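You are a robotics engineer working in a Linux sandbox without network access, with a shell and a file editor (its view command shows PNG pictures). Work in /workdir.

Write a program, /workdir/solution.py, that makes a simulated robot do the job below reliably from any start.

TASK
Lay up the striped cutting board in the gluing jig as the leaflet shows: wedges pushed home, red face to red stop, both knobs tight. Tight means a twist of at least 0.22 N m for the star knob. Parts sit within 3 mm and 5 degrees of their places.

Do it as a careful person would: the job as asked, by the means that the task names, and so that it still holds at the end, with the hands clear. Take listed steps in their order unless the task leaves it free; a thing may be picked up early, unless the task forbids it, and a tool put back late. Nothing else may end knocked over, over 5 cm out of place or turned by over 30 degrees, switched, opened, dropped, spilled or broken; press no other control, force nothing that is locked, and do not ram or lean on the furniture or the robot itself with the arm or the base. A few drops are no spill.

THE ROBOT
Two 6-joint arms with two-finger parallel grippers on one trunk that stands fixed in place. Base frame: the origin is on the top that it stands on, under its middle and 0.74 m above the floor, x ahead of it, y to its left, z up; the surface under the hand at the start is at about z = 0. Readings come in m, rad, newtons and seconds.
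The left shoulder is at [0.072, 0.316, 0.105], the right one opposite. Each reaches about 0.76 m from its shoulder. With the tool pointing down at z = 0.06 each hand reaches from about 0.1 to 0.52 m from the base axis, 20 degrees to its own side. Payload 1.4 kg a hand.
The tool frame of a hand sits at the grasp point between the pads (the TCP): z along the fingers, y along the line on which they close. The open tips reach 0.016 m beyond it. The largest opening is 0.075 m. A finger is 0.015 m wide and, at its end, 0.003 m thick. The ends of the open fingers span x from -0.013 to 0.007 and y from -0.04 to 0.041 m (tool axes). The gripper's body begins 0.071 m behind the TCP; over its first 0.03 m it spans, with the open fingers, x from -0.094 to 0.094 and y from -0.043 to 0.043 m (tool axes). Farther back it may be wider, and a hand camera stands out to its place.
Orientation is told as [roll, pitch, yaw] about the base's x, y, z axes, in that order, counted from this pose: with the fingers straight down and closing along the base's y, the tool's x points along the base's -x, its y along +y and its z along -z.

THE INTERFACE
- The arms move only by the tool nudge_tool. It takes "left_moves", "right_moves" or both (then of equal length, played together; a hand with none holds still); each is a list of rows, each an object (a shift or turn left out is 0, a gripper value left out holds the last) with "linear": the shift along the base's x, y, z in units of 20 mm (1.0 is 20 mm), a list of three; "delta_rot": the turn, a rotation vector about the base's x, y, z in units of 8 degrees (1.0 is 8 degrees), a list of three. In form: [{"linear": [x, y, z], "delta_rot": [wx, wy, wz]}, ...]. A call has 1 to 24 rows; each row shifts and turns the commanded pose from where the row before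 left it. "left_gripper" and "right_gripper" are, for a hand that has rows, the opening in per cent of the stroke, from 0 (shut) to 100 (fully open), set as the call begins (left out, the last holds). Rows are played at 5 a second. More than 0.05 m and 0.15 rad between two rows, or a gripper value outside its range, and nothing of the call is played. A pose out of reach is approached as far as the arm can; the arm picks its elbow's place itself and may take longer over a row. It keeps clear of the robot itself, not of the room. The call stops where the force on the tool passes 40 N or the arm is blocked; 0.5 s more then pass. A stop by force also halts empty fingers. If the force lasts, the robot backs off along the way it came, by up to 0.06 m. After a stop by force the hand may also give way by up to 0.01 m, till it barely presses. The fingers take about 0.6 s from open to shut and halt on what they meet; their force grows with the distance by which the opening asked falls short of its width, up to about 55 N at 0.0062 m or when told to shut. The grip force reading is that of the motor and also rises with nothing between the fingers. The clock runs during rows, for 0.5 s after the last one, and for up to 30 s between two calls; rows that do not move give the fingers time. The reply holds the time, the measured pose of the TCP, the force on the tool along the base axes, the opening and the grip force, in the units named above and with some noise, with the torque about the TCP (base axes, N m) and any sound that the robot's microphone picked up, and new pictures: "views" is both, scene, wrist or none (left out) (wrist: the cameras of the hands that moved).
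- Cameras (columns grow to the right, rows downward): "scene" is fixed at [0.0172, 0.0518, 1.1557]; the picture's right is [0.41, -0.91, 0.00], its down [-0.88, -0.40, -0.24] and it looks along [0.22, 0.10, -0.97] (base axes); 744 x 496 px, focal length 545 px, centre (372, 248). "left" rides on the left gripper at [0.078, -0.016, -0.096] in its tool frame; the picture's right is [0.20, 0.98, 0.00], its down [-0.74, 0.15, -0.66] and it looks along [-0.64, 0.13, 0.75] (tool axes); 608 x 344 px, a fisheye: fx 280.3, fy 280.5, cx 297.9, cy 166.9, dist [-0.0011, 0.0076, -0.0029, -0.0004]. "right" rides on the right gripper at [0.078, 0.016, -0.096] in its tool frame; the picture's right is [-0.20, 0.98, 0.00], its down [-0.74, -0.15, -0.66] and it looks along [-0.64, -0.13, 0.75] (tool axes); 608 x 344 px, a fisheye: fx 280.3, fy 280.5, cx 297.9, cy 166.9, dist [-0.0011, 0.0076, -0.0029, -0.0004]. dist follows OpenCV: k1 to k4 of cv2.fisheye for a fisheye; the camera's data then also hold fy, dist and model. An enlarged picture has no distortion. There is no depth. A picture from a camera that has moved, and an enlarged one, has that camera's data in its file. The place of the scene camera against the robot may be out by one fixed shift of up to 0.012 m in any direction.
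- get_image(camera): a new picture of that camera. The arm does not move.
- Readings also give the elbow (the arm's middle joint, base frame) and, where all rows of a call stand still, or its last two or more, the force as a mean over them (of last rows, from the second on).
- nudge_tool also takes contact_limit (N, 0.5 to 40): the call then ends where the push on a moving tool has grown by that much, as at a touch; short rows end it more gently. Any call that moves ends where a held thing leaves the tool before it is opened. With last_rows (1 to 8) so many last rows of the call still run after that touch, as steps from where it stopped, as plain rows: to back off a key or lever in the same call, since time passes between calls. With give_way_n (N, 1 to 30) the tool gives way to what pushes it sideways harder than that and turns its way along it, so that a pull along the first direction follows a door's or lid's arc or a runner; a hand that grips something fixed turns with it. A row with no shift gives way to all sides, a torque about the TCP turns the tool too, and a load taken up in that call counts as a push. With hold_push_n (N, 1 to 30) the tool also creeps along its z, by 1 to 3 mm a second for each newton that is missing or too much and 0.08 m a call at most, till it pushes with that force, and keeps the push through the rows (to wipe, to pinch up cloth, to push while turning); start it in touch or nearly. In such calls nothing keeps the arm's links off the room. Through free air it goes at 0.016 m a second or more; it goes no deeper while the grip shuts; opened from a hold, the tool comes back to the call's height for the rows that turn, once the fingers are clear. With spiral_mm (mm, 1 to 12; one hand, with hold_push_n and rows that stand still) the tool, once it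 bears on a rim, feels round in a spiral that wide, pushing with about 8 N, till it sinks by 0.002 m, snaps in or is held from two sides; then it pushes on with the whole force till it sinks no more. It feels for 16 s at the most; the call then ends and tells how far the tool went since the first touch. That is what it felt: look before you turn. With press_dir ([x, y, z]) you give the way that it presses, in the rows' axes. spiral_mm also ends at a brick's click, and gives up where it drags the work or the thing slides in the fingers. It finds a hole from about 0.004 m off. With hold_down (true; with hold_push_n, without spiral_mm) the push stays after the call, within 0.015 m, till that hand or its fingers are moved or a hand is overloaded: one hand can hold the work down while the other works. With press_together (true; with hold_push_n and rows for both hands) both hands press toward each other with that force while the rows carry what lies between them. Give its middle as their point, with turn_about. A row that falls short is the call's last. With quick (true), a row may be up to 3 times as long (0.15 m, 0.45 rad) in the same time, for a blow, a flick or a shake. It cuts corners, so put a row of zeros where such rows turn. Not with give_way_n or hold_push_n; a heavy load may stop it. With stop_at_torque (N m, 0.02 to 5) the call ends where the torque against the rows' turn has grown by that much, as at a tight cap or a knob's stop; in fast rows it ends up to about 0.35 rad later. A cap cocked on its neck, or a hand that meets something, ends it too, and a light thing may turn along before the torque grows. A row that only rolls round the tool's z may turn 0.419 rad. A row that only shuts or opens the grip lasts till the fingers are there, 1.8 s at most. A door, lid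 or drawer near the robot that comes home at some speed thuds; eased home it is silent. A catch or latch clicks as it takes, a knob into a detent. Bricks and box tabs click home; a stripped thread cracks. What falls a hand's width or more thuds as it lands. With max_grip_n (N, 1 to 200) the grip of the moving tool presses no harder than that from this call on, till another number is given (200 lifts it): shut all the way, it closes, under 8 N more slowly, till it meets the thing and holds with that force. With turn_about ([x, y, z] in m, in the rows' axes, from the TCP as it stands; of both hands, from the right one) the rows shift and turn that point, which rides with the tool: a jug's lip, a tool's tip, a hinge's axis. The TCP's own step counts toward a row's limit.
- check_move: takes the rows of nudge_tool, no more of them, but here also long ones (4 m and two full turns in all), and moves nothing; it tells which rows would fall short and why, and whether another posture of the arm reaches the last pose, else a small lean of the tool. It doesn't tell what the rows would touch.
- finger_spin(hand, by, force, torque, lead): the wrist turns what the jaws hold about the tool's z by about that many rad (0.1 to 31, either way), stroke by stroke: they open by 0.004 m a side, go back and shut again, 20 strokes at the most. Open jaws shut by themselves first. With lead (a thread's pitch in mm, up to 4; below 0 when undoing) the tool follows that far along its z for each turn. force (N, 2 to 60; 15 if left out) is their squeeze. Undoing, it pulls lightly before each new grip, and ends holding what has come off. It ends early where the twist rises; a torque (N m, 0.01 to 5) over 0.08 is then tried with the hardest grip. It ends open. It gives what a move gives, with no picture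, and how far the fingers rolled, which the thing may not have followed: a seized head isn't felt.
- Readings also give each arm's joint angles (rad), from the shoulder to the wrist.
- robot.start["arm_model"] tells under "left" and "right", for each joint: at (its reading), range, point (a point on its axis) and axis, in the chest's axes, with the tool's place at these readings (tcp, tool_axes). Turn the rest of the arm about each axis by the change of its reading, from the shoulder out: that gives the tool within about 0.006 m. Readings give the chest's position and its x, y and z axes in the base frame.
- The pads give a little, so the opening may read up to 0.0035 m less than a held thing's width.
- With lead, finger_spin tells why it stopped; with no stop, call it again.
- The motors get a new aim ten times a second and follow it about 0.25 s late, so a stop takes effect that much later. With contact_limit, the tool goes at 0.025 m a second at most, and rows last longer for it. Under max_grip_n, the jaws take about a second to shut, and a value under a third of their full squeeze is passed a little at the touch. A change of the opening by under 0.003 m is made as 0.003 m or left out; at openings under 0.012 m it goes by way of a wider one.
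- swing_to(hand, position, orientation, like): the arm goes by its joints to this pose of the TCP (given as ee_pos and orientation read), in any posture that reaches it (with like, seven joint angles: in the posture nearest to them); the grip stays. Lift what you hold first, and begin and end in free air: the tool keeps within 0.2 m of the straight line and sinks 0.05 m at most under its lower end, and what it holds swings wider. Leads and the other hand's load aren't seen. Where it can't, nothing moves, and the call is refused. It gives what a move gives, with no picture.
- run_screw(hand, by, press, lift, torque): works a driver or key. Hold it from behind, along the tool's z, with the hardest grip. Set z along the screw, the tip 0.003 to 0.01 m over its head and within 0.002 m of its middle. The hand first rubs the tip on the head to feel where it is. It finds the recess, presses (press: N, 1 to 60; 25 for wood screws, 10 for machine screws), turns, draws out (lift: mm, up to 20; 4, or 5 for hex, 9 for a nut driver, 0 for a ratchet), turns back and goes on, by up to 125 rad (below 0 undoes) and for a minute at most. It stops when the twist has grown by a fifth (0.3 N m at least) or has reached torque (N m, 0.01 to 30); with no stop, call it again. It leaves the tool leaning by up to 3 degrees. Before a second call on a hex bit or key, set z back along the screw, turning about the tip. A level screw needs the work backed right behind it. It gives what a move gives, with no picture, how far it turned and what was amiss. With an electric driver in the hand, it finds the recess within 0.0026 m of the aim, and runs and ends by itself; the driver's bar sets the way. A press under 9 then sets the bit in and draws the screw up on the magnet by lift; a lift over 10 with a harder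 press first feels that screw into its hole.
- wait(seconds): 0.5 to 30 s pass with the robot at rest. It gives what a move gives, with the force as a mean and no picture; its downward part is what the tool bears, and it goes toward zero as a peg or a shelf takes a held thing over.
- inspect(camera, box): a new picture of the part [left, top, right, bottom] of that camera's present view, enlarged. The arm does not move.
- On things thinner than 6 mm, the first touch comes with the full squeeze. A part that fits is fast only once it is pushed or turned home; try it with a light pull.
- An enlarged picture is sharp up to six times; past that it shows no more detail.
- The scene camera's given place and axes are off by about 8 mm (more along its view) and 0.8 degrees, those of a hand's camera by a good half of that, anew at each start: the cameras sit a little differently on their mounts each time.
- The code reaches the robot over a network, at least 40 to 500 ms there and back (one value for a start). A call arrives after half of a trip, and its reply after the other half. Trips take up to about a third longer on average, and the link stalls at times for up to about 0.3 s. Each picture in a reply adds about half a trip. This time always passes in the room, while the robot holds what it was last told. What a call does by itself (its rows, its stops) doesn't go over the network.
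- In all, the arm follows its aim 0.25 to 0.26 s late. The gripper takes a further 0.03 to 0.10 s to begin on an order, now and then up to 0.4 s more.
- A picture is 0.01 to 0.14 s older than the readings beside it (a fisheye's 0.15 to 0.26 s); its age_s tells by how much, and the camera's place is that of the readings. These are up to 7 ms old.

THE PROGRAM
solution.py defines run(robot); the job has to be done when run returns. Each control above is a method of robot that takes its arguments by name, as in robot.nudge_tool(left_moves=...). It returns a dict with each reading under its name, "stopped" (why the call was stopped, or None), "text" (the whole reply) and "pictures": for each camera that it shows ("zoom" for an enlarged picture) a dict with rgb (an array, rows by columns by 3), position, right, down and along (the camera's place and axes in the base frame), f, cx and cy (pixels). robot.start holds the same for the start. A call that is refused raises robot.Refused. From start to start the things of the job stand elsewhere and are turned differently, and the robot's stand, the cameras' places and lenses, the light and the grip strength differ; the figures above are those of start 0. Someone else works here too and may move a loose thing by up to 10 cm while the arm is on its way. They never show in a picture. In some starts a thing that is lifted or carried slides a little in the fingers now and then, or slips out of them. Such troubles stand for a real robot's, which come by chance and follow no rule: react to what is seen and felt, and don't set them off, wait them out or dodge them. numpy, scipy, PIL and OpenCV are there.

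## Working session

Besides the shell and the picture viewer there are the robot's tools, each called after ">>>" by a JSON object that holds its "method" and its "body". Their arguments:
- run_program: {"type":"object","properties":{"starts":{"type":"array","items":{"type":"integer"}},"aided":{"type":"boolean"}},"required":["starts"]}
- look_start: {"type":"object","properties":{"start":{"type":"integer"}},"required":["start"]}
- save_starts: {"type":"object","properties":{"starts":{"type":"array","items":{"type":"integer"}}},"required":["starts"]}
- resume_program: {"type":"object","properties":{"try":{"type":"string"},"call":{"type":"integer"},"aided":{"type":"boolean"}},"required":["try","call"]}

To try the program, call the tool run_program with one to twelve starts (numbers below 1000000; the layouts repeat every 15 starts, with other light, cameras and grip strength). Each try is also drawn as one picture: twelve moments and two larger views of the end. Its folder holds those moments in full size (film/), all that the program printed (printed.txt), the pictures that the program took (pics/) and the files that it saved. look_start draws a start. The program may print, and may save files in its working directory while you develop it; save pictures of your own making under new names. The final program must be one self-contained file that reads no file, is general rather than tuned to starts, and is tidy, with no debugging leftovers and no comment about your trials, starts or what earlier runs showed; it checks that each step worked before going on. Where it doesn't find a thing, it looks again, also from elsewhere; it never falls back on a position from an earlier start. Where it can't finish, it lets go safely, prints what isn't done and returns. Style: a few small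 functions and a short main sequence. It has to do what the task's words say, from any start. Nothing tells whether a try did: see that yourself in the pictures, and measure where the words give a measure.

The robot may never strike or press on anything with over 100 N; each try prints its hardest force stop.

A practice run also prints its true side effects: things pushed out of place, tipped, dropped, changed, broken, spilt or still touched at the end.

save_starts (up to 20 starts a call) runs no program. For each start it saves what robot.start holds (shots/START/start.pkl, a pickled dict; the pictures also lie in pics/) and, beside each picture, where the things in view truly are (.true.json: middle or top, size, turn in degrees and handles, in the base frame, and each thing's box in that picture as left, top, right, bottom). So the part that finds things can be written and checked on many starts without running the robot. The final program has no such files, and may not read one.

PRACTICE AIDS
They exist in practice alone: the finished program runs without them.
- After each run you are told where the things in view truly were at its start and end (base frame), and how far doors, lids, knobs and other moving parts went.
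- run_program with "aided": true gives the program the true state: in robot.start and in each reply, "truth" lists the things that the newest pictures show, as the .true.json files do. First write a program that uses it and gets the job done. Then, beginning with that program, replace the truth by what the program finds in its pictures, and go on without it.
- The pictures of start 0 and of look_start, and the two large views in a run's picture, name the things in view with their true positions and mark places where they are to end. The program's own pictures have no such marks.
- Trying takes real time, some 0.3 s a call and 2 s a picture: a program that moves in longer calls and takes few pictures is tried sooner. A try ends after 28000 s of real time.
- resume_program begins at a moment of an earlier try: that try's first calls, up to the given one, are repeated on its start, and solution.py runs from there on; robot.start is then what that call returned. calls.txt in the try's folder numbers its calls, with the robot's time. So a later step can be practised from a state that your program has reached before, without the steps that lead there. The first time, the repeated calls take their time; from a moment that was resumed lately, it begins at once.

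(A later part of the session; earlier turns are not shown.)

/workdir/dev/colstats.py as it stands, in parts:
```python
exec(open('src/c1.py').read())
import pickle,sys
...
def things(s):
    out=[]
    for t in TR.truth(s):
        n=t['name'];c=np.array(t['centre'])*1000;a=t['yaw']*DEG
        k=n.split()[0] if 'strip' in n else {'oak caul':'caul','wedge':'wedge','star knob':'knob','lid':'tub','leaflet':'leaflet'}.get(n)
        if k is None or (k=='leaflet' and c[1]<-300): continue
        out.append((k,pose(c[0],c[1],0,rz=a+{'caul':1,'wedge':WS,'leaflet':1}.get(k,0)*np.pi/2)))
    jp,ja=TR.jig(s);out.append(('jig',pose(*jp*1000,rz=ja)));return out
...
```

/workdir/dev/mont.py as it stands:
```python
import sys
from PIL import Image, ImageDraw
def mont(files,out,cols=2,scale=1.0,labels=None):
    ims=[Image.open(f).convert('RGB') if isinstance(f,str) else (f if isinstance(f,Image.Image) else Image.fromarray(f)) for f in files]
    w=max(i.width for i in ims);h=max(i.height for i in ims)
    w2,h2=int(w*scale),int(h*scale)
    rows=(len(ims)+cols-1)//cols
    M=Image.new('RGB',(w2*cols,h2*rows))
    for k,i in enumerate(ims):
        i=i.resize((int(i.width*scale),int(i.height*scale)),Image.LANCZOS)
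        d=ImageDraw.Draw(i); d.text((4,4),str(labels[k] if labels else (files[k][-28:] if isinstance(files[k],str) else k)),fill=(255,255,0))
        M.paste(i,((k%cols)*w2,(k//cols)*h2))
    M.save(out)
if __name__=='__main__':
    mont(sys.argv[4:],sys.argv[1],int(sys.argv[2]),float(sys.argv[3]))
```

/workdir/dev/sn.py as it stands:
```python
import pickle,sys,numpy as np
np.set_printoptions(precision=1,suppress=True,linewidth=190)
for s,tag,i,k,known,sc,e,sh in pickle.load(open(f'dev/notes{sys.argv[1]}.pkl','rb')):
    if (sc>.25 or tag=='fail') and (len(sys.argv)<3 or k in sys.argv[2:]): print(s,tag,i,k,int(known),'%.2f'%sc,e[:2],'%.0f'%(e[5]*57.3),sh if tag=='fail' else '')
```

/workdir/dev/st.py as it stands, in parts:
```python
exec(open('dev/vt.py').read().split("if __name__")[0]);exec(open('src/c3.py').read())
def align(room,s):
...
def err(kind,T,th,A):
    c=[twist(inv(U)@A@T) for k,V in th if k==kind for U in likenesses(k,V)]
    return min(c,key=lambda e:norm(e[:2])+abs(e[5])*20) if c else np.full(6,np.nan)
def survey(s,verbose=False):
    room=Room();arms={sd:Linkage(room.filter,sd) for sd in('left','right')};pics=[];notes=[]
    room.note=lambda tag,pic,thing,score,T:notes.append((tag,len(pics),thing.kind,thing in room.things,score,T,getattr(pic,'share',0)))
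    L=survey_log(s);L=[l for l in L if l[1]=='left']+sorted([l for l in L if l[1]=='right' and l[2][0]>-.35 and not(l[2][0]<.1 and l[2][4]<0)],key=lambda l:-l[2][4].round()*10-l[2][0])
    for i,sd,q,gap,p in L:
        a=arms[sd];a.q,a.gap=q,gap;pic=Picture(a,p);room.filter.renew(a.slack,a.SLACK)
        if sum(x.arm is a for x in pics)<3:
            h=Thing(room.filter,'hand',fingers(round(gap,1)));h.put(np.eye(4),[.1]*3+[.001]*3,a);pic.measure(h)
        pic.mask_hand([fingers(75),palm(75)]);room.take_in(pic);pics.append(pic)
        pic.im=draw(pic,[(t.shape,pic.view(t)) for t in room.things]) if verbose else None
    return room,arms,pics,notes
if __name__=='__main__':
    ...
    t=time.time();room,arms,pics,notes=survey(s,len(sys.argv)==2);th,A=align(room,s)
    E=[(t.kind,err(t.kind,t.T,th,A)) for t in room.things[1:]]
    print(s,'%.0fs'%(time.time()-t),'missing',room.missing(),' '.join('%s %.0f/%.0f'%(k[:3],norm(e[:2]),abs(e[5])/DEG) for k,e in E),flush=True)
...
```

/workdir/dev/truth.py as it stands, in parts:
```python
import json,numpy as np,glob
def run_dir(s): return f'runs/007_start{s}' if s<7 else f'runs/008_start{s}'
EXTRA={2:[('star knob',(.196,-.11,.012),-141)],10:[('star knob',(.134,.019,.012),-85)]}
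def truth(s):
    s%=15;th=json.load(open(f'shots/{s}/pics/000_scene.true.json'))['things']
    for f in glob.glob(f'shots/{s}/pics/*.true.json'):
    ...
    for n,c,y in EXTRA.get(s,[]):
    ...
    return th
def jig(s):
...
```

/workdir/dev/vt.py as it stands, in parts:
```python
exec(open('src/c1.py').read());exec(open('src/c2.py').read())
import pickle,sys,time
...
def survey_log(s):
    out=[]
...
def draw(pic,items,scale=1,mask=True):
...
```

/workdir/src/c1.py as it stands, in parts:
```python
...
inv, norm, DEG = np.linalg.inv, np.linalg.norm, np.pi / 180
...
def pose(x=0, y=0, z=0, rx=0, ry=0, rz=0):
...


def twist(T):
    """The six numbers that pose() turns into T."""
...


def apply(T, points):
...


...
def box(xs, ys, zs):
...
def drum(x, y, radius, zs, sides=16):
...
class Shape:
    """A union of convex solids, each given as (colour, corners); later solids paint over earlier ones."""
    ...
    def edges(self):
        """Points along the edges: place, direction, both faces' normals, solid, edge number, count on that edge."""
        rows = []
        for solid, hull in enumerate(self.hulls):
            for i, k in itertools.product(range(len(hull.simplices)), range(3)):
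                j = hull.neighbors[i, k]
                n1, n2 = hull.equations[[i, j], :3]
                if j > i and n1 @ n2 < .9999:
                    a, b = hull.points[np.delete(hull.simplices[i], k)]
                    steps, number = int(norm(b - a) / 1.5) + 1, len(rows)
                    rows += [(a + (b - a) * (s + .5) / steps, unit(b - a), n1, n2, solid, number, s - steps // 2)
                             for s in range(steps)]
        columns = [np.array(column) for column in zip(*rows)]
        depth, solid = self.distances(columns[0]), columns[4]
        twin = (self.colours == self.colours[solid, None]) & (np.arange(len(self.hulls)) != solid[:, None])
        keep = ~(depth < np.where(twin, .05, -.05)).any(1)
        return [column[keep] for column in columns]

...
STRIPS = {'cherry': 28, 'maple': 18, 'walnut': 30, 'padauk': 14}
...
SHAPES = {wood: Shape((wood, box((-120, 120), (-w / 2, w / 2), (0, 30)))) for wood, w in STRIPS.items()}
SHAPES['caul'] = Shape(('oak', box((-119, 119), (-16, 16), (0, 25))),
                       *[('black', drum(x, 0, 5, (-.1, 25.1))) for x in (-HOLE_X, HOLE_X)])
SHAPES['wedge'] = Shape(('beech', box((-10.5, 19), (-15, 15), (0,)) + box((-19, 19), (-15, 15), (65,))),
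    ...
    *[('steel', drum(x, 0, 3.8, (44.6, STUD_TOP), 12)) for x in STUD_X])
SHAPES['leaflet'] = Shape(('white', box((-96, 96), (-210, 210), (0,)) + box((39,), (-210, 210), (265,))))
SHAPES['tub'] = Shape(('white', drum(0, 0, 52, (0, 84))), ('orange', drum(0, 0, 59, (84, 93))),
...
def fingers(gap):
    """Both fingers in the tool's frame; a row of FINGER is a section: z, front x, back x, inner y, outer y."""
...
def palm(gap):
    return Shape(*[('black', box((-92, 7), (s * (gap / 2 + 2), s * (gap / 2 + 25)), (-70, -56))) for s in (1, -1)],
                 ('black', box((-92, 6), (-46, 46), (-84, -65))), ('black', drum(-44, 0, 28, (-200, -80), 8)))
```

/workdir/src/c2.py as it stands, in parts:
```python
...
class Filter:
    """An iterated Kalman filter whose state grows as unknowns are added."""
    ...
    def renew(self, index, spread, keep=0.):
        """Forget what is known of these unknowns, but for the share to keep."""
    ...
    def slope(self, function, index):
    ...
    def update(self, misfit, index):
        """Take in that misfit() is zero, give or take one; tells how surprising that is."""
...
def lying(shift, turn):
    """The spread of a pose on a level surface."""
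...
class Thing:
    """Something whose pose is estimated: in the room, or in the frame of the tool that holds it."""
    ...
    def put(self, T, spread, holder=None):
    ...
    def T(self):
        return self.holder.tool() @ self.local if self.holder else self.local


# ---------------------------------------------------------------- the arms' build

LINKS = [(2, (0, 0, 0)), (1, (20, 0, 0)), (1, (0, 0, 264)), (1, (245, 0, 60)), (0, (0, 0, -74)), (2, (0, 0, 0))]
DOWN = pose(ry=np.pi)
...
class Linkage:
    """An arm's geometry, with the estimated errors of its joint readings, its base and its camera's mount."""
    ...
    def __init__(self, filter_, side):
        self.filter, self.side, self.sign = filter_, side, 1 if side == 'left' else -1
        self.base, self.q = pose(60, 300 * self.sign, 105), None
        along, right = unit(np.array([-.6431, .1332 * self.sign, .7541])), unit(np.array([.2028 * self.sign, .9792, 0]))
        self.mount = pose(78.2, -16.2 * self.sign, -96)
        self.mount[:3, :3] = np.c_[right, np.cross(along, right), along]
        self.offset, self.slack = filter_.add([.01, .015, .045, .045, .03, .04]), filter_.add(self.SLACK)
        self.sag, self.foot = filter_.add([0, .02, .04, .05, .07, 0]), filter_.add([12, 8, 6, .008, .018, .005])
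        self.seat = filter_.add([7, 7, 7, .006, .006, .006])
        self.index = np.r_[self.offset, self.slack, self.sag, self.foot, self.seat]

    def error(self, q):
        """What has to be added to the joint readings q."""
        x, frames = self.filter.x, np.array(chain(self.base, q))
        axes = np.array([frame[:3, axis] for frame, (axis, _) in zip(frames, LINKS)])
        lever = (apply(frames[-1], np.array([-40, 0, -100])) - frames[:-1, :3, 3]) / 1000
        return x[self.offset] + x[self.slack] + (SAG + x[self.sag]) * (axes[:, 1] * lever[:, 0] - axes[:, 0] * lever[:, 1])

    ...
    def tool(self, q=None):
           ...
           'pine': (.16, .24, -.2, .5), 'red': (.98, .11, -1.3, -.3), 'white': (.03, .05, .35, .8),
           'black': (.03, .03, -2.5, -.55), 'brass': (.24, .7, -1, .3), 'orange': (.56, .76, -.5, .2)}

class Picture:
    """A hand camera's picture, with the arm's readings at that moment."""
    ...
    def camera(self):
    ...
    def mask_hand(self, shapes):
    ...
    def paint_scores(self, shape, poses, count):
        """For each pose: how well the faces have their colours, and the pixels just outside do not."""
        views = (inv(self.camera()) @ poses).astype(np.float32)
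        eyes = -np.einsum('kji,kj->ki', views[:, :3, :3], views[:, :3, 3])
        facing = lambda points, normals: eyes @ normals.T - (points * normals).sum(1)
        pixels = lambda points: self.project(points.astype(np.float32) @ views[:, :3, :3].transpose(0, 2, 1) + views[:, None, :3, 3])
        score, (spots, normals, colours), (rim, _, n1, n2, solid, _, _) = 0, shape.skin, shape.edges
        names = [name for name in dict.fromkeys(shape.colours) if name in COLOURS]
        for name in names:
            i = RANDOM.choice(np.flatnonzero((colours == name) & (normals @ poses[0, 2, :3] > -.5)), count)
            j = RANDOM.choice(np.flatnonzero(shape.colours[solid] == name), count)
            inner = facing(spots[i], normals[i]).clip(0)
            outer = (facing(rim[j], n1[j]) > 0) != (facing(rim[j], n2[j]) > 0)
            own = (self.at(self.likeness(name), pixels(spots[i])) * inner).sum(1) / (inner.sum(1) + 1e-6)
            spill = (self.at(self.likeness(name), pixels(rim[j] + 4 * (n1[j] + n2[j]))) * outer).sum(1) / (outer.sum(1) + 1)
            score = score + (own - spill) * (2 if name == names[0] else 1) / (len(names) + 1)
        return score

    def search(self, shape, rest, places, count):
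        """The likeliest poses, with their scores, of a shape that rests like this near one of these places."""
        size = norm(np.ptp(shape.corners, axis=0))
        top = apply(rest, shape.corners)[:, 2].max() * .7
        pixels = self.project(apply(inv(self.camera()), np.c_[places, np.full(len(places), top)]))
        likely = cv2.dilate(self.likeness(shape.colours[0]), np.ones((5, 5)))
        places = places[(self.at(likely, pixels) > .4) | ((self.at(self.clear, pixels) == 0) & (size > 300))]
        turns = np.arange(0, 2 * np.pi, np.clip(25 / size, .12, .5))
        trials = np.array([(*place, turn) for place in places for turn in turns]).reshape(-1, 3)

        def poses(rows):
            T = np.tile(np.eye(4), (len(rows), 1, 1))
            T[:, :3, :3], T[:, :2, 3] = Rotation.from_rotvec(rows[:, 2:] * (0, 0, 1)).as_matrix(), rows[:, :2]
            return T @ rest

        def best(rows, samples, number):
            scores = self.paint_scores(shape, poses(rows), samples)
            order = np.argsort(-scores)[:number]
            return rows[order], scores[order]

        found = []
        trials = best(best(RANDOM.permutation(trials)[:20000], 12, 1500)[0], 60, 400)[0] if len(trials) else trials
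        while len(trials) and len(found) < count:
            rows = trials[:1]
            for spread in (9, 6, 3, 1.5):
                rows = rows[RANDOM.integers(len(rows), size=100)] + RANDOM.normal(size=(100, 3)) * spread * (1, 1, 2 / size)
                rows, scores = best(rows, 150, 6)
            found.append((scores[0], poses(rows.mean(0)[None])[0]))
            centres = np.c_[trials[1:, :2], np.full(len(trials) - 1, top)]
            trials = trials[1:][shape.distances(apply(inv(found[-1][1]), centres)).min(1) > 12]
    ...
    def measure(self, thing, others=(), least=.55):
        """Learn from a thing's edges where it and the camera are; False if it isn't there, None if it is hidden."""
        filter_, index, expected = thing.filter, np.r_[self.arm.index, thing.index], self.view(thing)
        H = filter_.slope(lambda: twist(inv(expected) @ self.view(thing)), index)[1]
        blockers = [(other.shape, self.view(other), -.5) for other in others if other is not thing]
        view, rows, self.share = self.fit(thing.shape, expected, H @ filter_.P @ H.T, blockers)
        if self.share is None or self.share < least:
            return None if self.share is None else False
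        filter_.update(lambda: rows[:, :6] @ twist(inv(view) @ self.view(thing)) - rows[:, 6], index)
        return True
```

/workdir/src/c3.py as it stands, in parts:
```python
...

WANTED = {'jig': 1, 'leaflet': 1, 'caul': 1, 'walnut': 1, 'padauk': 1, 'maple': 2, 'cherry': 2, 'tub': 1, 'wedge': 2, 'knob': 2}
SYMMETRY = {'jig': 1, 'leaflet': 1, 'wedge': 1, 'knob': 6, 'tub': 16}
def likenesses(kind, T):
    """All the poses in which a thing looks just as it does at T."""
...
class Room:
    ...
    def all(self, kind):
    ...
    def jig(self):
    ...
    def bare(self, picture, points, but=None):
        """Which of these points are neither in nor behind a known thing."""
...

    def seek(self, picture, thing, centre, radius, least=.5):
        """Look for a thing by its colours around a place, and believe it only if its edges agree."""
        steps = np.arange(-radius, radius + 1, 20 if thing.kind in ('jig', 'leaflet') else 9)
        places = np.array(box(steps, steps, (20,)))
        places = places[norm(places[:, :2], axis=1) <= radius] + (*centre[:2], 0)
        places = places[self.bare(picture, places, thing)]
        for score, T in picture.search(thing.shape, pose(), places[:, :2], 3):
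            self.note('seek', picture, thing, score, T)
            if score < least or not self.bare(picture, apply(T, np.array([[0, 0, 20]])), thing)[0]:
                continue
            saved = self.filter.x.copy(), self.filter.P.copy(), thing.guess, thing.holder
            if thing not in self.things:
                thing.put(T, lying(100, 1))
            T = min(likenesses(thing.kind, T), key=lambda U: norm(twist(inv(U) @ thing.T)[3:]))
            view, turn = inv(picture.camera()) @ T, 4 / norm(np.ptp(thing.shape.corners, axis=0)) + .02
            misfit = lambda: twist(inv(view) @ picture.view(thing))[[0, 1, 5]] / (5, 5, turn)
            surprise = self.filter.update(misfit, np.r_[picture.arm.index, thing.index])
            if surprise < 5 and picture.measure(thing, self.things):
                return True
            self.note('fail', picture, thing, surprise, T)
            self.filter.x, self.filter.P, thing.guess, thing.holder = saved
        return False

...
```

View /workdir/dev/m1.png

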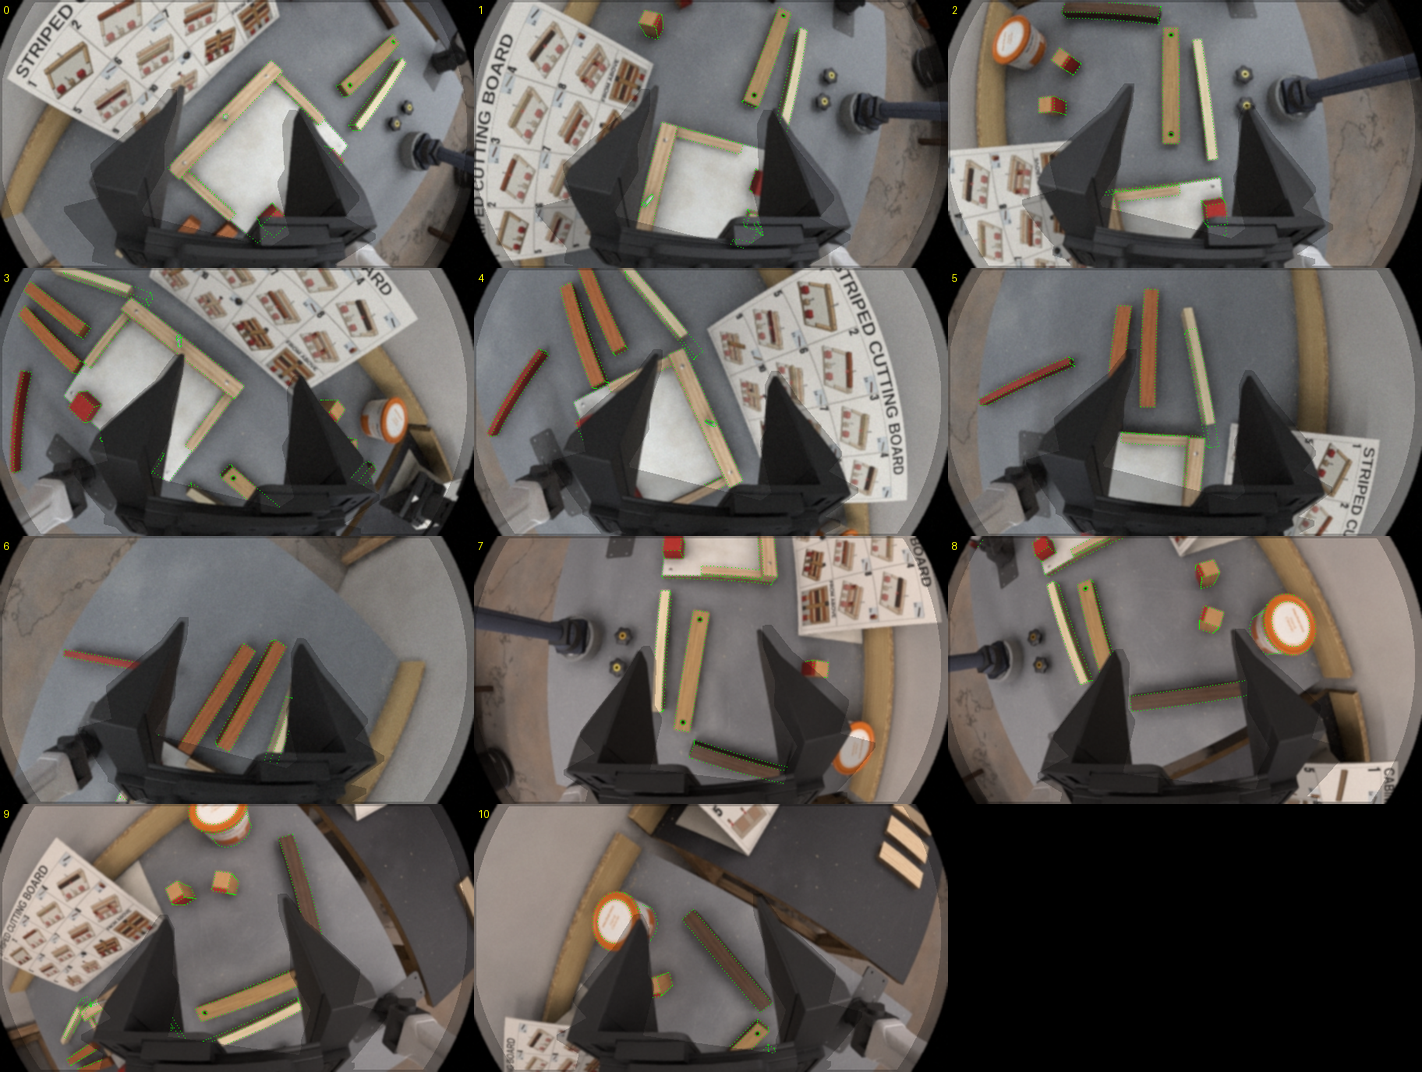

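```bash
cd /workdir; python3 - <<'E'
s=open('src/c1.py').read()
s=s.replace("*[('black', drum(x, 0, 5, (-.1, 25.1)))","*[('hole', drum(x, 0, 5, (-.1, 25.1)))")
s=s.replace("""SHAPES['leaflet'] = Shape(('white', box((-96, 96), (-210, 210), (0,)) + box((39,), (-210, 210), (265,))))""",
"""SHAPES['leaflet'] = Shape(('white', box((-96, -94), (-210, 210), (0,)) + box((39, 41), (-210, 210), (265,))),
                          ('unseen', box((-93, 96), (-200, 200), (0,)) + box((32,), (-200, 200), (245,))))""")
s=s.replace("keep = ~(depth < np.where(twin, .05, -.05)).any(1)","keep = ~(depth < np.where(twin, .05, -.05)).any(1) & (self.colours[solid] != 'unseen')")
s=s.replace("('black', box((-92, 6), (-46, 46), (-84, -65)))","('black', box((-92, 7), (-46, 46), (-84, -62)))")
open('src/c1.py','w').write(s)
s=open('src/c2.py').read()
s=s.replace("'black': (.03, .03, -2.5, -.55), 'brass': (.24, .7, -1, .3), 'orange': (.56, .76, -.5, .2)}","'black': (.03, .04, -2.5, -.45), 'brass': (.22, .62, -1, .3), 'orange': (.56, .76, -.5, .2),\n           'hole': (.35, .6, -2.5, -.45)}")
s=s.replace("score, (spots, normals, colours), (rim, _, n1, n2, solid, _, _) = 0,","score, (spots, normals, colours), (rim, _, n1, n2, solid, _, _) = 1,")
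s=s.replace("score = score + (own - spill) * (2 if name == names[0] else 1) / (len(names) + 1)","score = score * ((own - spill).clip(0) + .02) ** ((2 if name == names[0] else 1) / (len(names) + 1))")
s=s.replace("self.base, self.q = pose(60, 300 * self.sign, 105), None","self.base, self.q, self.slack_at = pose(60, 300 * self.sign, 105), None, np.zeros(6)")
s=s.replace('''    def error(self, q):''','''    def loosen(self, q):
        """The errors that no model covers hold only near the posture in which they were seen."""
        self.filter.renew(self.slack, self.SLACK, np.exp(-norm(q - self.slack_at) / .6))
        self.slack_at = q

    def error(self, q):''')
s=s.replace('''        filter_, index, expected = thing.filter''','''        self.arm.loosen(self.q)
        filter_, index, expected = thing.filter''')
s=s.replace('''    def search(self, shape, rest, places, count):''','''    def search(self, shape, rest, places, count, heading=None):''')
s=s.replace('''        turns = np.arange(0, 2 * np.pi, np.clip(25 / size, .12, .5))
''','''        turns = np.arange(0, 2 * np.pi, np.clip(25 / size, .12, .5)) if heading is None else heading + np.arange(-.2, .21, .1)
''')
open('src/c2.py','w').write(s)
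s=open('src/c3.py').read()
i=s.index("    def seek(")
s=s[:i]+'''    def sightings(self, picture, thing, centre, radius):
        """Where around a place the colours speak for the thing: (score, picture, pose as the camera sees it)."""
        steps = np.arange(-radius, radius + 1, 20 if thing.kind in ('jig', 'leaflet') else 9)
        places = np.array(box(steps, steps, (20,)))
        places = places[norm(places[:, :2], axis=1) <= radius] + (*centre[:2], 0)
        heading = twist(self.jig.T)[5] if thing.kind == 'leaflet' else None
        found = picture.search(thing.shape, pose(), places[self.bare(picture, places, thing), :2], 2, heading)
        return [(score, picture, inv(picture.camera()) @ T) for score, T in found
                if self.bare(picture, apply(T, np.array([[0, 0, 20]])), thing)[0]]

    def seek(self, pictures, thing, centre, radius, least, afresh=True):
        """Look for a thing by its colours, and believe the best sighting whose edges agree."""
        sightings = [found for picture in pictures for found in self.sightings(picture, thing, centre, radius)]
        for score, picture, view in sorted(sightings, key=lambda found: -found[0]):
            self.note('seek' if afresh else 'again', picture, thing, score, picture.camera() @ view)
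            if score < least:
                break
            picture.arm.loosen(picture.q)
            saved = self.filter.x.copy(), self.filter.P.copy(), thing.guess, thing.holder
            if afresh:
                thing.put(picture.camera() @ view, lying(100, 1))
            view = min(likenesses(thing.kind, view), key=lambda U: norm(twist(inv(U) @ picture.view(thing))[3:]))
            size = norm(np.ptp(thing.shape.corners, axis=0))
            misfit = lambda: twist(inv(view) @ picture.view(thing))[[0, 1, 5]] / (3 + size / 70, 3 + size / 100, .03 + 8 / size)
            surprise = self.filter.update(misfit, np.r_[picture.arm.index, thing.index])
            if surprise < 5 and picture.measure(thing, self.things):
                return True
            self.note('fail', picture, thing, surprise, picture.camera() @ view)
            self.filter.x, self.filter.P, thing.guess, thing.holder = saved
        return False

    def follow(self, picture, thing):
        """Measure a known thing again, by way of its colours if the camera's place is still in doubt."""
        expected = picture.view(thing)
        H = self.filter.slope(lambda: twist(inv(expected) @ picture.view(thing))[:2], np.r_[picture.arm.index, thing.index])[1]
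        doubt = np.sqrt(np.trace(H @ self.filter.P @ H.T))
        if doubt > 12:
            return self.seek([picture], thing, thing.T[:3, 3], 3 * doubt, .5 if thing.kind in STRIPS else .35, afresh=False)
        return picture.measure(thing, self.things)

    def discover(self, pictures, kinds):
        """Find what is still wanted of these kinds."""
        for kind in kinds:
            while len(self.all(kind)) < WANTED[kind] and (kind == 'jig' or self.all('jig')):
                thing = Thing(self.filter, kind)
                centre = (300, 0) if kind == 'jig' else apply(self.jig.T, np.array([180 if kind == 'leaflet' else -90, 0, 0]))
                if not self.seek(pictures, thing, centre, 80 if kind == 'leaflet' else 650, .25):
                    break
                self.things.append(thing)
                for picture in pictures:
                    self.follow(picture, thing)

    def note(self, *a):
        pass
'''
open('src/c3.py','w').write(s)
s=open('dev/st.py').read()
i=s.index("    room.note=");j=s.index("    return room,arms")
s=s[:i]+'''    room.note=lambda tag,pic,thing,score,T:notes.append((tag,pics.index(pic),thing.kind,thing in room.things,score,T,getattr(pic,'share',0)))
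    L=survey_log(s);L=[l for l in L if l[1]=='left']+sorted([l for l in L if l[1]=='right' and l[2][0]>-.35 and not(l[2][0]<.1 and l[2][4]<0)],key=lambda l:-l[2][4].round()*10-l[2][0])
    for i,sd,q,gap,p in L:
        a=arms[sd];a.q,a.gap=q,gap;pic=Picture(a,p)
        h=Thing(room.filter,'hand',fingers(round(gap,1)));h.put(np.eye(4),[.1]*3+[.001]*3,a);pic.mask_hand([palm(75)]);pic.measure(h,least=.7);pics.append(pic)
    for pic in pics: pic.mask_hand([fingers(75),palm(75)])
    room.discover(pics[:3],['jig'])
    for pic in pics[3:]: room.follow(pic,room.jig)
    room.discover(pics,WANTED)
    for pic in pics: pic.im=draw(pic,[(t.shape,pic.view(t)) for t in room.things]) if verbose else None
'''+s[j:]
open('dev/st.py','w').write(s)
E
export OMP_NUM_THREADS=1; time (python3 dev/st.py 0 1 2 3 4 5 6 7 & python3 dev/st.py 8 9 10 11 12 13 14; wait)
```

```text
8 24s missing [] lea 6/1 cau 1/0 wal 2/0 pad 1/0 map 3/0 map 2/0 che 3/1 che 0/0 tub 4/2 wed 2/0 wed 2/0 kno 2/1 kno 2/1
0 25s missing [] lea nan/nan cau 2/0 wal 1/0 pad 1/0 map 2/0 map 1/0 che 1/0 che 0/0 tub 6/0 wed 1/0 wed 2/1 kno 2/2 kno 3/1
9 23s missing [] lea nan/nan cau 30/3 wal 28/2 pad 1/0 map 2/0 map 78/2 che 1/0 che 0/0 tub 38/11 wed 49/9 wed 30/2 kno 3/1 kno 64/6
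1 24s missing [] lea nan/nan cau 1/0 wal 1/0 pad 1/0 map 1/0 map 1/0 che 1/0 che 1/0 tub 4/5 wed 2/0 wed 1/1 kno 1/1 kno 1/1
10 22s missing [] lea 38/1 cau 1/0 wal 2/0 pad 0/0 map 1/0 map 1/0 che 1/0 che 1/0 tub 5/7 wed 0/0 wed 2/1 kno 1/2 kno 3/4
2 22s missing [] lea 5/0 cau 1/0 wal 1/0 pad 1/0 map 0/0 map 1/0 che 1/0 che 1/0 tub 1/9 wed 1/0 wed 0/1 kno 1/3 kno 2/2
11 25s missing [] lea 65/4 cau 2/0 wal 1/1 pad 1/0 map 4/0 map 22/0 che 1/1 che 1/1 tub 6/7 wed 4/0 wed 1/0 kno 2/1 kno 0/2
12 23s missing [] lea 6/0 cau 1/0 wal 2/1 pad 1/0 map 1/0 map 1/0 che 2/0 che 1/1 tub 4/3 wed 2/1 wed 2/1 kno 1/3 kno 1/3
13 23s missing [] lea nan/nan cau 43/2 wal 38/2 pad 1/0 map 2/0 map 63/2 che 44/5 che 1/0 tub 50/8 wed 41/1 wed 42/2 kno 2/0 kno 49/1
14 23s missing [] lea nan/nan cau 2/0 wal 15/1 pad 49/1 map 3/1 map 33/0 che 1/0 che 2/0 tub 4/8 wed 2/1 wed 0/0 kno 2/1 kno 1/11Traceback (most recent call last):
  File "/workdir/dev/st.py", line 23, in <module>
    t=time.time();room,arms,pics,notes=survey(s,len(sys.argv)==2);th,A=align(room,s)
                                       ~~~~~~^^^^^^^^^^^^^^^^^^^^
  File "/workdir/dev/st.py", line 16, in survey
    for pic in pics[3:]: room.follow(pic,room.jig)
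                                         ^^^^^^^^
  File "<string>", line 28, in jig
IndexError: list index out of range

real	2m44.297s
user	3m46.575s
sys	0m9.499s
```

```bash
cd /workdir; export OMP_NUM_THREADS=1; python3 dev/sn.py 8 | grep -E '^(9|13|14|11) ' | grep -v 'tub\|knob\|wedge' | cut -c1-70 | head -90; python3 dev/st.py 9
```

```text
9 seek 0 jig 0 0.35 [16.1 32.4] 10 
9 again 7 jig 1 0.31 [26.6  7.2] 1 
9 seek 9 leaflet 0 0.52 [nan nan] nan 
9 again 0 leaflet 1 0.41 [nan nan] nan 
9 seek 9 caul 0 0.66 [-1.5 38.2] 3 
9 seek 9 walnut 0 0.87 [  1.4 -32.2] 4 
9 seek 4 padauk 0 0.87 [ 6.3 -1.4] -0 
9 seek 0 maple 0 0.92 [-18.5   3.5] -0 
9 seek 8 maple 0 0.89 [63.1 45.1] 2 
9 seek 5 cherry 0 0.97 [0.1 2.9] -0 
9 seek 4 cherry 0 0.87 [ 6.6 -2.3] -1 
11 seek 1 jig 0 0.42 [-2.8 10.6] 3 
11 again 7 jig 1 0.40 [-3.8  4.1] 3 
11 seek 9 leaflet 0 0.56 [-13.3  15.3] -9 
11 fail 9 leaflet 0 0.00 [-13.7  15.5] -8 0.46794871794871795
11 seek 9 leaflet 0 0.49 [46.6 78.7] 3 
11 fail 9 leaflet 0 0.00 [46.6 78.7] 3 0.5419847328244275
11 seek 1 leaflet 0 0.43 [64.8 44.7] -5 
11 seek 8 caul 0 0.78 [2.3 2.6] -0 
11 seek 9 walnut 0 0.96 [-0.2 -0.4] 0 
11 seek 6 padauk 0 0.80 [ 1.8 -0.8] 2 
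11 seek 0 maple 0 0.93 [-12.3   0.7] 2 
11 seek 9 maple 0 0.47 [-22.4  -0. ] -1 
11 seek 5 cherry 0 0.89 [0.6 0.1] 0 
11 seek 5 cherry 0 0.90 [0.  0.2] 0 
13 seek 1 jig 0 0.40 [-5.1 -3.4] 2 
13 seek 9 leaflet 0 0.52 [nan nan] nan 
13 again 0 leaflet 1 0.34 [nan nan] nan 
13 again 1 leaflet 1 0.38 [nan nan] nan 
13 seek 7 caul 0 0.73 [45.7 28.8] -1 
13 seek 7 walnut 0 0.87 [38.8 14.9] -2 
13 seek 5 padauk 0 0.82 [ 2.  -1.2] -1 
13 seek 5 maple 0 0.85 [-3.   1.2] 1 
13 seek 9 maple 0 0.70 [-28.7 -52.3] 4 
13 seek 9 cherry 0 0.91 [40.9 -7.6] -5 
13 seek 3 cherry 0 0.88 [ 1.4 -3.8] 0 
14 seek 1 jig 0 0.63 [24.4 -6.3] -1 
14 again 7 jig 1 0.44 [ -6.2 -13.7] 2 
14 seek 9 leaflet 0 0.53 [nan nan] nan 
14 seek 2 caul 0 0.77 [-4.  4.] 1 
14 seek 9 walnut 0 0.89 [-8.2  1.6] -0 
14 seek 8 padauk 0 0.37 [-50.7  -2.8] 5 
14 seek 5 maple 0 0.95 [1.6 0.3] 1 
14 seek 9 maple 0 0.61 [-31.1  -3.6] 0 
14 seek 3 cherry 0 0.88 [ 1.3 -0.7] -1 
14 seek 5 cherry 0 0.98 [0.5 1. ] -0 
9 23s missing [] lea nan/nan cau 50/1 wal 61/2 pad 1/0 map 44/1 map 2/0 che 1/0 che 1/0 tub 50/7 wed 1/0 wed 46/1 kno 3/0 kno 65/0
```

View /workdir/dev/m1.png

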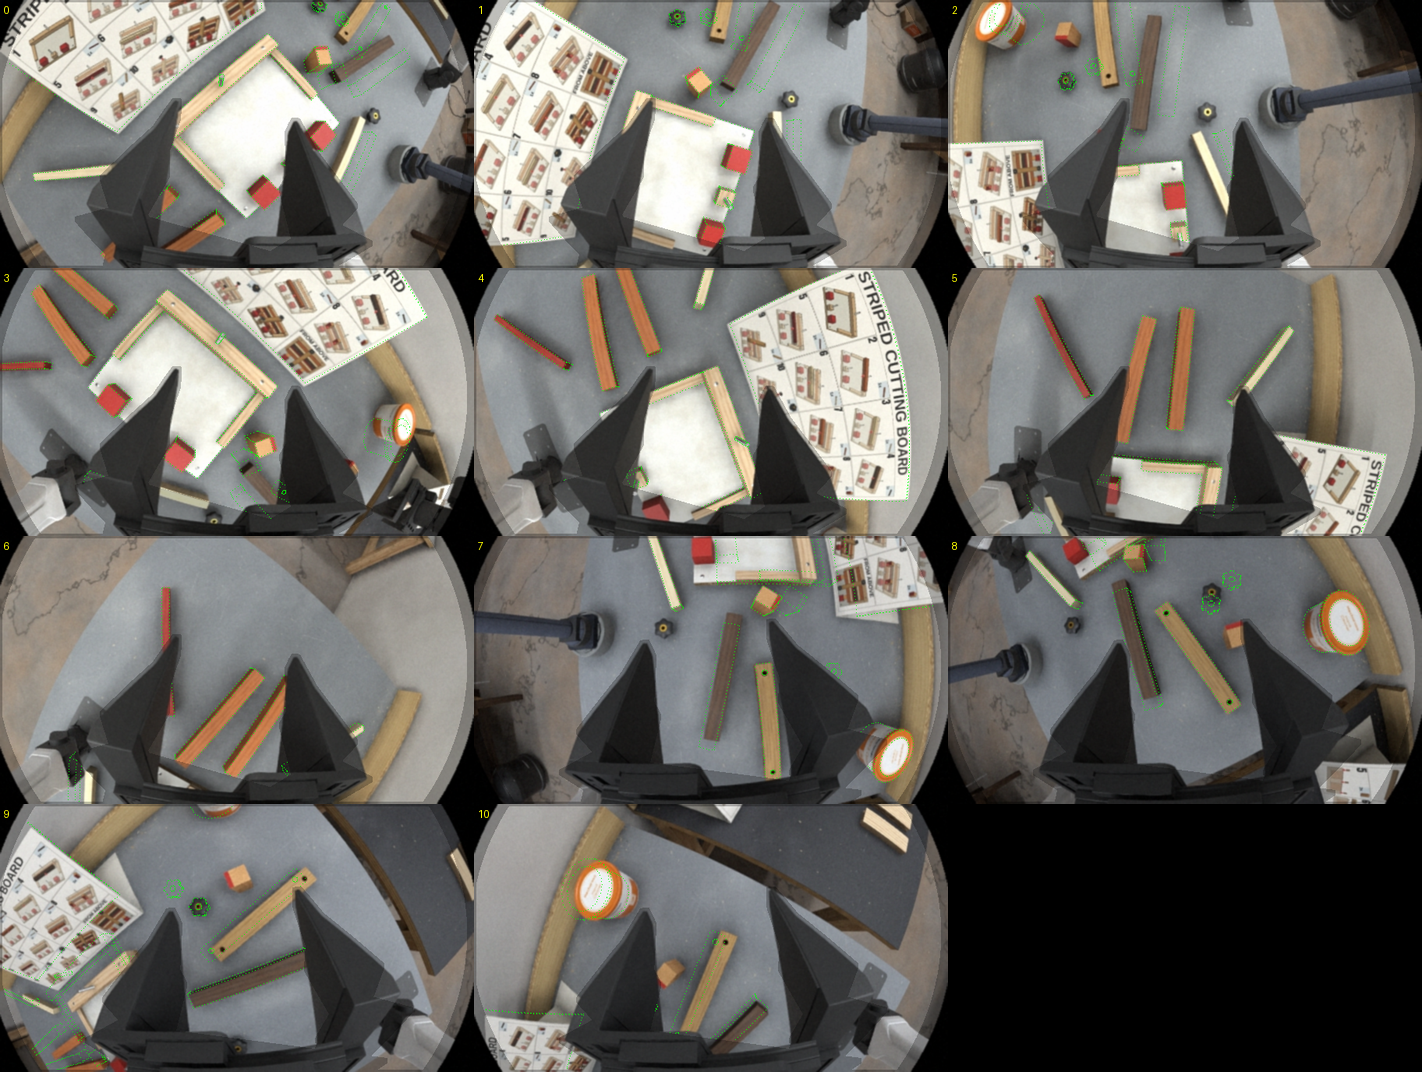

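```bash
cd /workdir; python3 - <<'E'
s=open('src/c2.py').read()
s=s.replace('''        top = apply(rest, shape.corners)[:, 2].max() * .7
''','''        middle = apply(rest, (shape.corners.min(0) + shape.corners.max(0)) / 2)
        rest, top = pose(*-middle[:2]) @ rest, min(1.4 * middle[2], 20 if size > 300 else 90)
''')
s=s.replace("RANDOM.permutation(trials)[:20000], 12, 1500)","RANDOM.permutation(trials)[:80000], 10, 2000)")
s=s.replace("pixels(rim[j] + 4 * (n1[j] + n2[j]))","pixels(rim[j] + (3 + np.ptp(rim) / 100) * (n1[j] + n2[j]))")
open('src/c2.py','w').write(s)
s=open('src/c3.py').read()
s=s.replace("WANTED = {'jig': 1, 'leaflet': 1, 'caul': 1, 'walnut': 1,","WANTED = {'jig': 1, 'walnut': 1, 'caul': 1, 'leaflet': 1,")
s=s.replace("thing.T[:3, 3], 3 * doubt, .5 if thing.kind in STRIPS else .35, afresh=False)","thing.middle, 3 * doubt, .65 if thing.kind in STRIPS else .5, afresh=False)")
s=s.replace('''                for picture in pictures:
                    self.follow(picture, thing)''','''                for picture in pictures:
                    self.follow(picture, thing)
                    if kind == 'caul':
                        self.follow(picture, self.jig)''')
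s=s.replace("80 if kind == 'leaflet' else 650","70 if kind == 'leaflet' else 650")
open('src/c3.py','w').write(s)
s=open('src/c2.py').read()
s=s.replace('''        return self.holder.tool() @ self.local if self.holder else self.local
''','''        return self.holder.tool() @ self.local if self.holder else self.local

    @property
    def middle(self):
        return apply(self.T, (self.shape.corners.min(0) + self.shape.corners.max(0)) / 2)
''')
open('src/c2.py','w').write(s)
s=open('dev/st.py').read()
s=s.replace("room.discover(pics[:3],['jig'])\n    for pic in pics[3:]: room.follow(pic,room.jig)","room.discover(pics[:4],['jig'])\n    for pic in pics[4:]: room.follow(pic,room.jig)")
s=s.replace("E=[(t.kind,err(t.kind,t.T,th,A)) for t in room.things[1:]]","E=[(t.kind,err(t.kind,t.T,th,A)) for t in room.things[1:]];print('leaf',twist(inv(room.jig.T)@room.all('leaflet')[0].T)[[0,1,5]]*[1,1,57.3] if room.all('leaflet') else None,end=' ')")
open('dev/st.py','w').write(s)
E
export OMP_NUM_THREADS=1; time (python3 dev/st.py 0 1 2 3 4 5 6 7 >dev/o1 2>&1 & python3 dev/st.py 8 9 10 11 12 13 14 > dev/o2 2>&1; wait); cat dev/o1 dev/o2; for n in 0 8; do python3 dev/sn.py $n jig leaflet | grep -v again | cut -c1-60; done
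```

```text
leaf [168.35 -35.53  -2.14] 0 29s missing [] wal 1/0 cau 1/0 lea nan/nan pad 1/0 map 2/0 map 1/0 che 1/0 che 1/0 tub 5/11 wed 1/0 wed 2/0 kno 1/26 kno 2/1
leaf [260.28   9.04  -6.17] 1 28s missing [] wal 1/1 cau 1/0 lea nan/nan pad 2/0 map 1/0 map 32/0 che 1/0 che 1/0 tub 3/10 wed 2/1 wed 0/1 kno 1/2 kno 1/1
leaf [167.5   -8.17  -2.48] 2 28s missing [] wal 1/0 cau 1/0 lea 3/1 pad 1/0 map 1/0 map 0/0 che 1/1 che 2/0 tub 3/1 wed 1/1 wed 1/0 kno 1/3 kno 1/1
leaf [242.7   44.54  -1.65] 3 28s missing [] wal 1/1 cau 1/0 lea nan/nan pad 1/0 map 2/0 map 0/0 che 1/0 che 1/0 tub 3/10 wed 1/0 wed 1/1 kno 1/1 kno 1/0
leaf [169.5  -49.59  -4.49] 4 28s missing [] wal 1/0 cau 1/0 lea nan/nan pad 1/0 map 45/0 map 0/0 che 1/0 che 1/0 tub 4/7 wed 2/0 wed 1/1 kno 1/5 kno 2/22
leaf [173.17  15.62  -0.96] 5 27s missing [] wal 2/0 cau 1/0 lea 4/1 pad 0/0 map 1/0 map 1/0 che 1/0 che 1/0 tub 3/4 wed 1/0 wed 0/0 kno 2/2 kno 1/1
leaf [196.9  -13.32  -6.93] 6 26s missing [] wal 1/0 cau 1/0 lea 19/6 pad 60/1 map 1/0 map 6/0 che 2/0 che 1/0 tub 6/10 wed 4/0 wed 2/0 kno 5/2 kno 1/3
leaf [185.02  35.75   0.17] 7 26s missing [] wal 1/0 cau 1/0 lea 3/0 pad 1/0 map 2/0 map 135/0 che 1/1 che 2/0 tub 3/3 wed 2/1 wed 4/20 kno 3/1 kno 2/2
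leaf [189.65   1.67   2.35] 8 28s missing [] wal 1/0 cau 1/0 lea 5/2 pad 2/0 map 5/0 map 1/0 che 2/0 che 1/0 tub 4/5 wed 1/0 wed 2/66 kno 1/0 kno 1/4
leaf [188.46   5.    -1.15] 9 27s missing [] wal 1/0 cau 1/0 lea nan/nan pad 0/0 map 2/0 map 1/0 che 1/0 che 0/0 tub 4/10 wed 1/1 wed 1/0 kno 1/16 kno 3/21
leaf [197.71  33.54  -0.45] 10 28s missing [] wal 1/0 cau 1/0 lea 4/1 pad 1/0 map 1/0 map 0/0 che 0/0 che 1/0 tub 4/11 wed 1/1 wed 1/0 kno 1/8 kno 3/1
leaf [172.08 -41.6    5.79] 11 27s missing [] wal 1/0 cau 1/0 lea 3/0 pad 1/0 map 2/0 map 4/0 che 1/1 che 1/0 tub 5/2 wed 3/0 wed 1/0 kno 1/2 kno 0/1
leaf [196.12 -43.46  -0.49] 12 26s missing [] wal 3/0 cau 1/0 lea 5/1 pad 1/0 map 1/0 map 1/0 che 1/0 che 1/0 tub 3/2 wed 2/2 wed 1/1 kno 2/4 kno 1/2
leaf [138.32 -34.63  -5.59] 13 24s missing [] wal 1/0 cau 1/0 lea nan/nan pad 1/0 map 3/0 map 1/0 che 2/0 che 2/0 tub 4/4 wed 2/0 wed 2/0 kno 1/1 kno 0/0
leaf [167.76  12.11  -0.03] 14 27s missing [] wal 2/1 cau 2/0 lea nan/nan pad 1/1 map 4/1 map 34/0 che 1/0 che 3/0 tub 34/4 wed 16/1 wed 31/5 kno 41/2 kno 2/1
0 seek 0 jig 0 0.69 [11.9 28.5] -2 
0 seek 3 leaflet 0 0.44 [nan nan] nan 
1 seek 1 jig 0 0.65 [-9.5  7.8] 0 
1 seek 9 leaflet 0 0.55 [nan nan] nan 
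1 fail 9 leaflet 0 0.00 [nan nan] nan 0.2709677419354839
1 seek 10 leaflet 0 0.37 [nan nan] nan 
2 seek 0 jig 0 0.67 [ 3.9 11.5] 0 
2 seek 9 leaflet 0 0.50 [39.7  6. ] 17 
2 fail 9 leaflet 0 0.00 [39.5  5.8] 17 0.21238938053097345
2 seek 1 leaflet 0 0.50 [  5.7 -17.6] 7 
3 seek 3 jig 0 0.64 [-6.9 27.1] -5 
3 seek 9 leaflet 0 0.51 [nan nan] nan 
4 seek 3 jig 0 0.72 [-8.3  7.6] 0 
4 seek 9 leaflet 0 0.51 [nan nan] nan 
5 seek 3 jig 0 0.74 [-12.4  21.2] 2 
5 seek 9 leaflet 0 0.59 [ 3.8 -4.8] -0 
6 seek 3 jig 0 0.73 [ 9.1 -7.9] -2 
6 seek 1 leaflet 0 0.53 [-3.6 13.4] -10 
7 seek 3 jig 0 0.66 [-15.3  -4.5] 1 
7 seek 9 leaflet 0 0.65 [ -6.3 -18.5] -0 
7 fail 9 leaflet 0 0.00 [ -5.3 -18.6] -0 0.4431818181818182
7 seek 7 leaflet 0 0.38 [-2.1  5.1] 2 
8 seek 3 jig 0 0.76 [  8.7 -37.9] 2 
8 seek 4 leaflet 0 0.53 [7.6 1.4] 3 
9 seek 3 jig 0 0.77 [ 0.8 11.3] -1 
9 seek 1 leaflet 0 0.50 [nan nan] nan 
9 fail 1 leaflet 0 0.00 [nan nan] nan 0.4731182795698925
9 seek 9 leaflet 0 0.45 [nan nan] nan 
9 fail 9 leaflet 0 0.00 [nan nan] nan 0.3609022556390977
9 seek 4 leaflet 0 0.39 [nan nan] nan 
10 seek 3 jig 0 0.70 [-25.1  12.5] 0 
10 seek 0 leaflet 0 0.43 [ 2.9 -6.1] -2 
11 seek 3 jig 0 0.68 [-6.9 12.6] 0 
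11 seek 1 leaflet 0 0.40 [0.6 0.4] -6 
12 seek 3 jig 0 0.58 [-18.1  -1.3] 1 
12 seek 4 leaflet 0 0.57 [5.4 5.3] 1 
13 seek 3 jig 0 0.53 [5.4 7.4] 2 
13 seek 9 leaflet 0 0.56 [nan nan] nan 
14 seek 1 jig 0 0.64 [32.3 -9.1] -0 
14 seek 9 leaflet 0 0.58 [nan nan] nan 
real	3m41.234s
user	6m29.639s
sys	0m15.127s
```

```bash
cd /workdir; cat > dev/leaf.py <<'E'
exec(open('dev/vt.py').read().split("if __name__")[0])
CT={**pickle.load(open('dev/camtruth0.pkl','rb')),**pickle.load(open('dev/camtruth1.pkl','rb'))}
ims=[]
for s in(5,8,10):
    T=[T for k,T in things(s) if k=='leaflet'][0];print([t['size'] for t in TR.truth(s) if t['name']=='leaflet'])
    for i,sd,q,gap,p in survey_log(s):
        if sd=='left' and abs(q[0]+.8)<.1 or sd=='right' and q[0]>.8:
            F=Filter();a=Linkage(F,sd);a.q,a.gap=q,gap;pic=Picture(a,p);C=CT[s,i][0].copy();C[:3,3]*=1000
            ims.append(draw(pic,[(SHAPES['leaflet'],inv(C)@T)]))
mont(ims,'dev/m1.png',2)
E
python3 dev/leaf.py
```

```text
[[0.42, 0.193, 0.265], [0.42, 0.193, 0.265]]
[[0.42, 0.193, 0.265], [0.42, 0.193, 0.265]]
[[0.42, 0.193, 0.265]]
```

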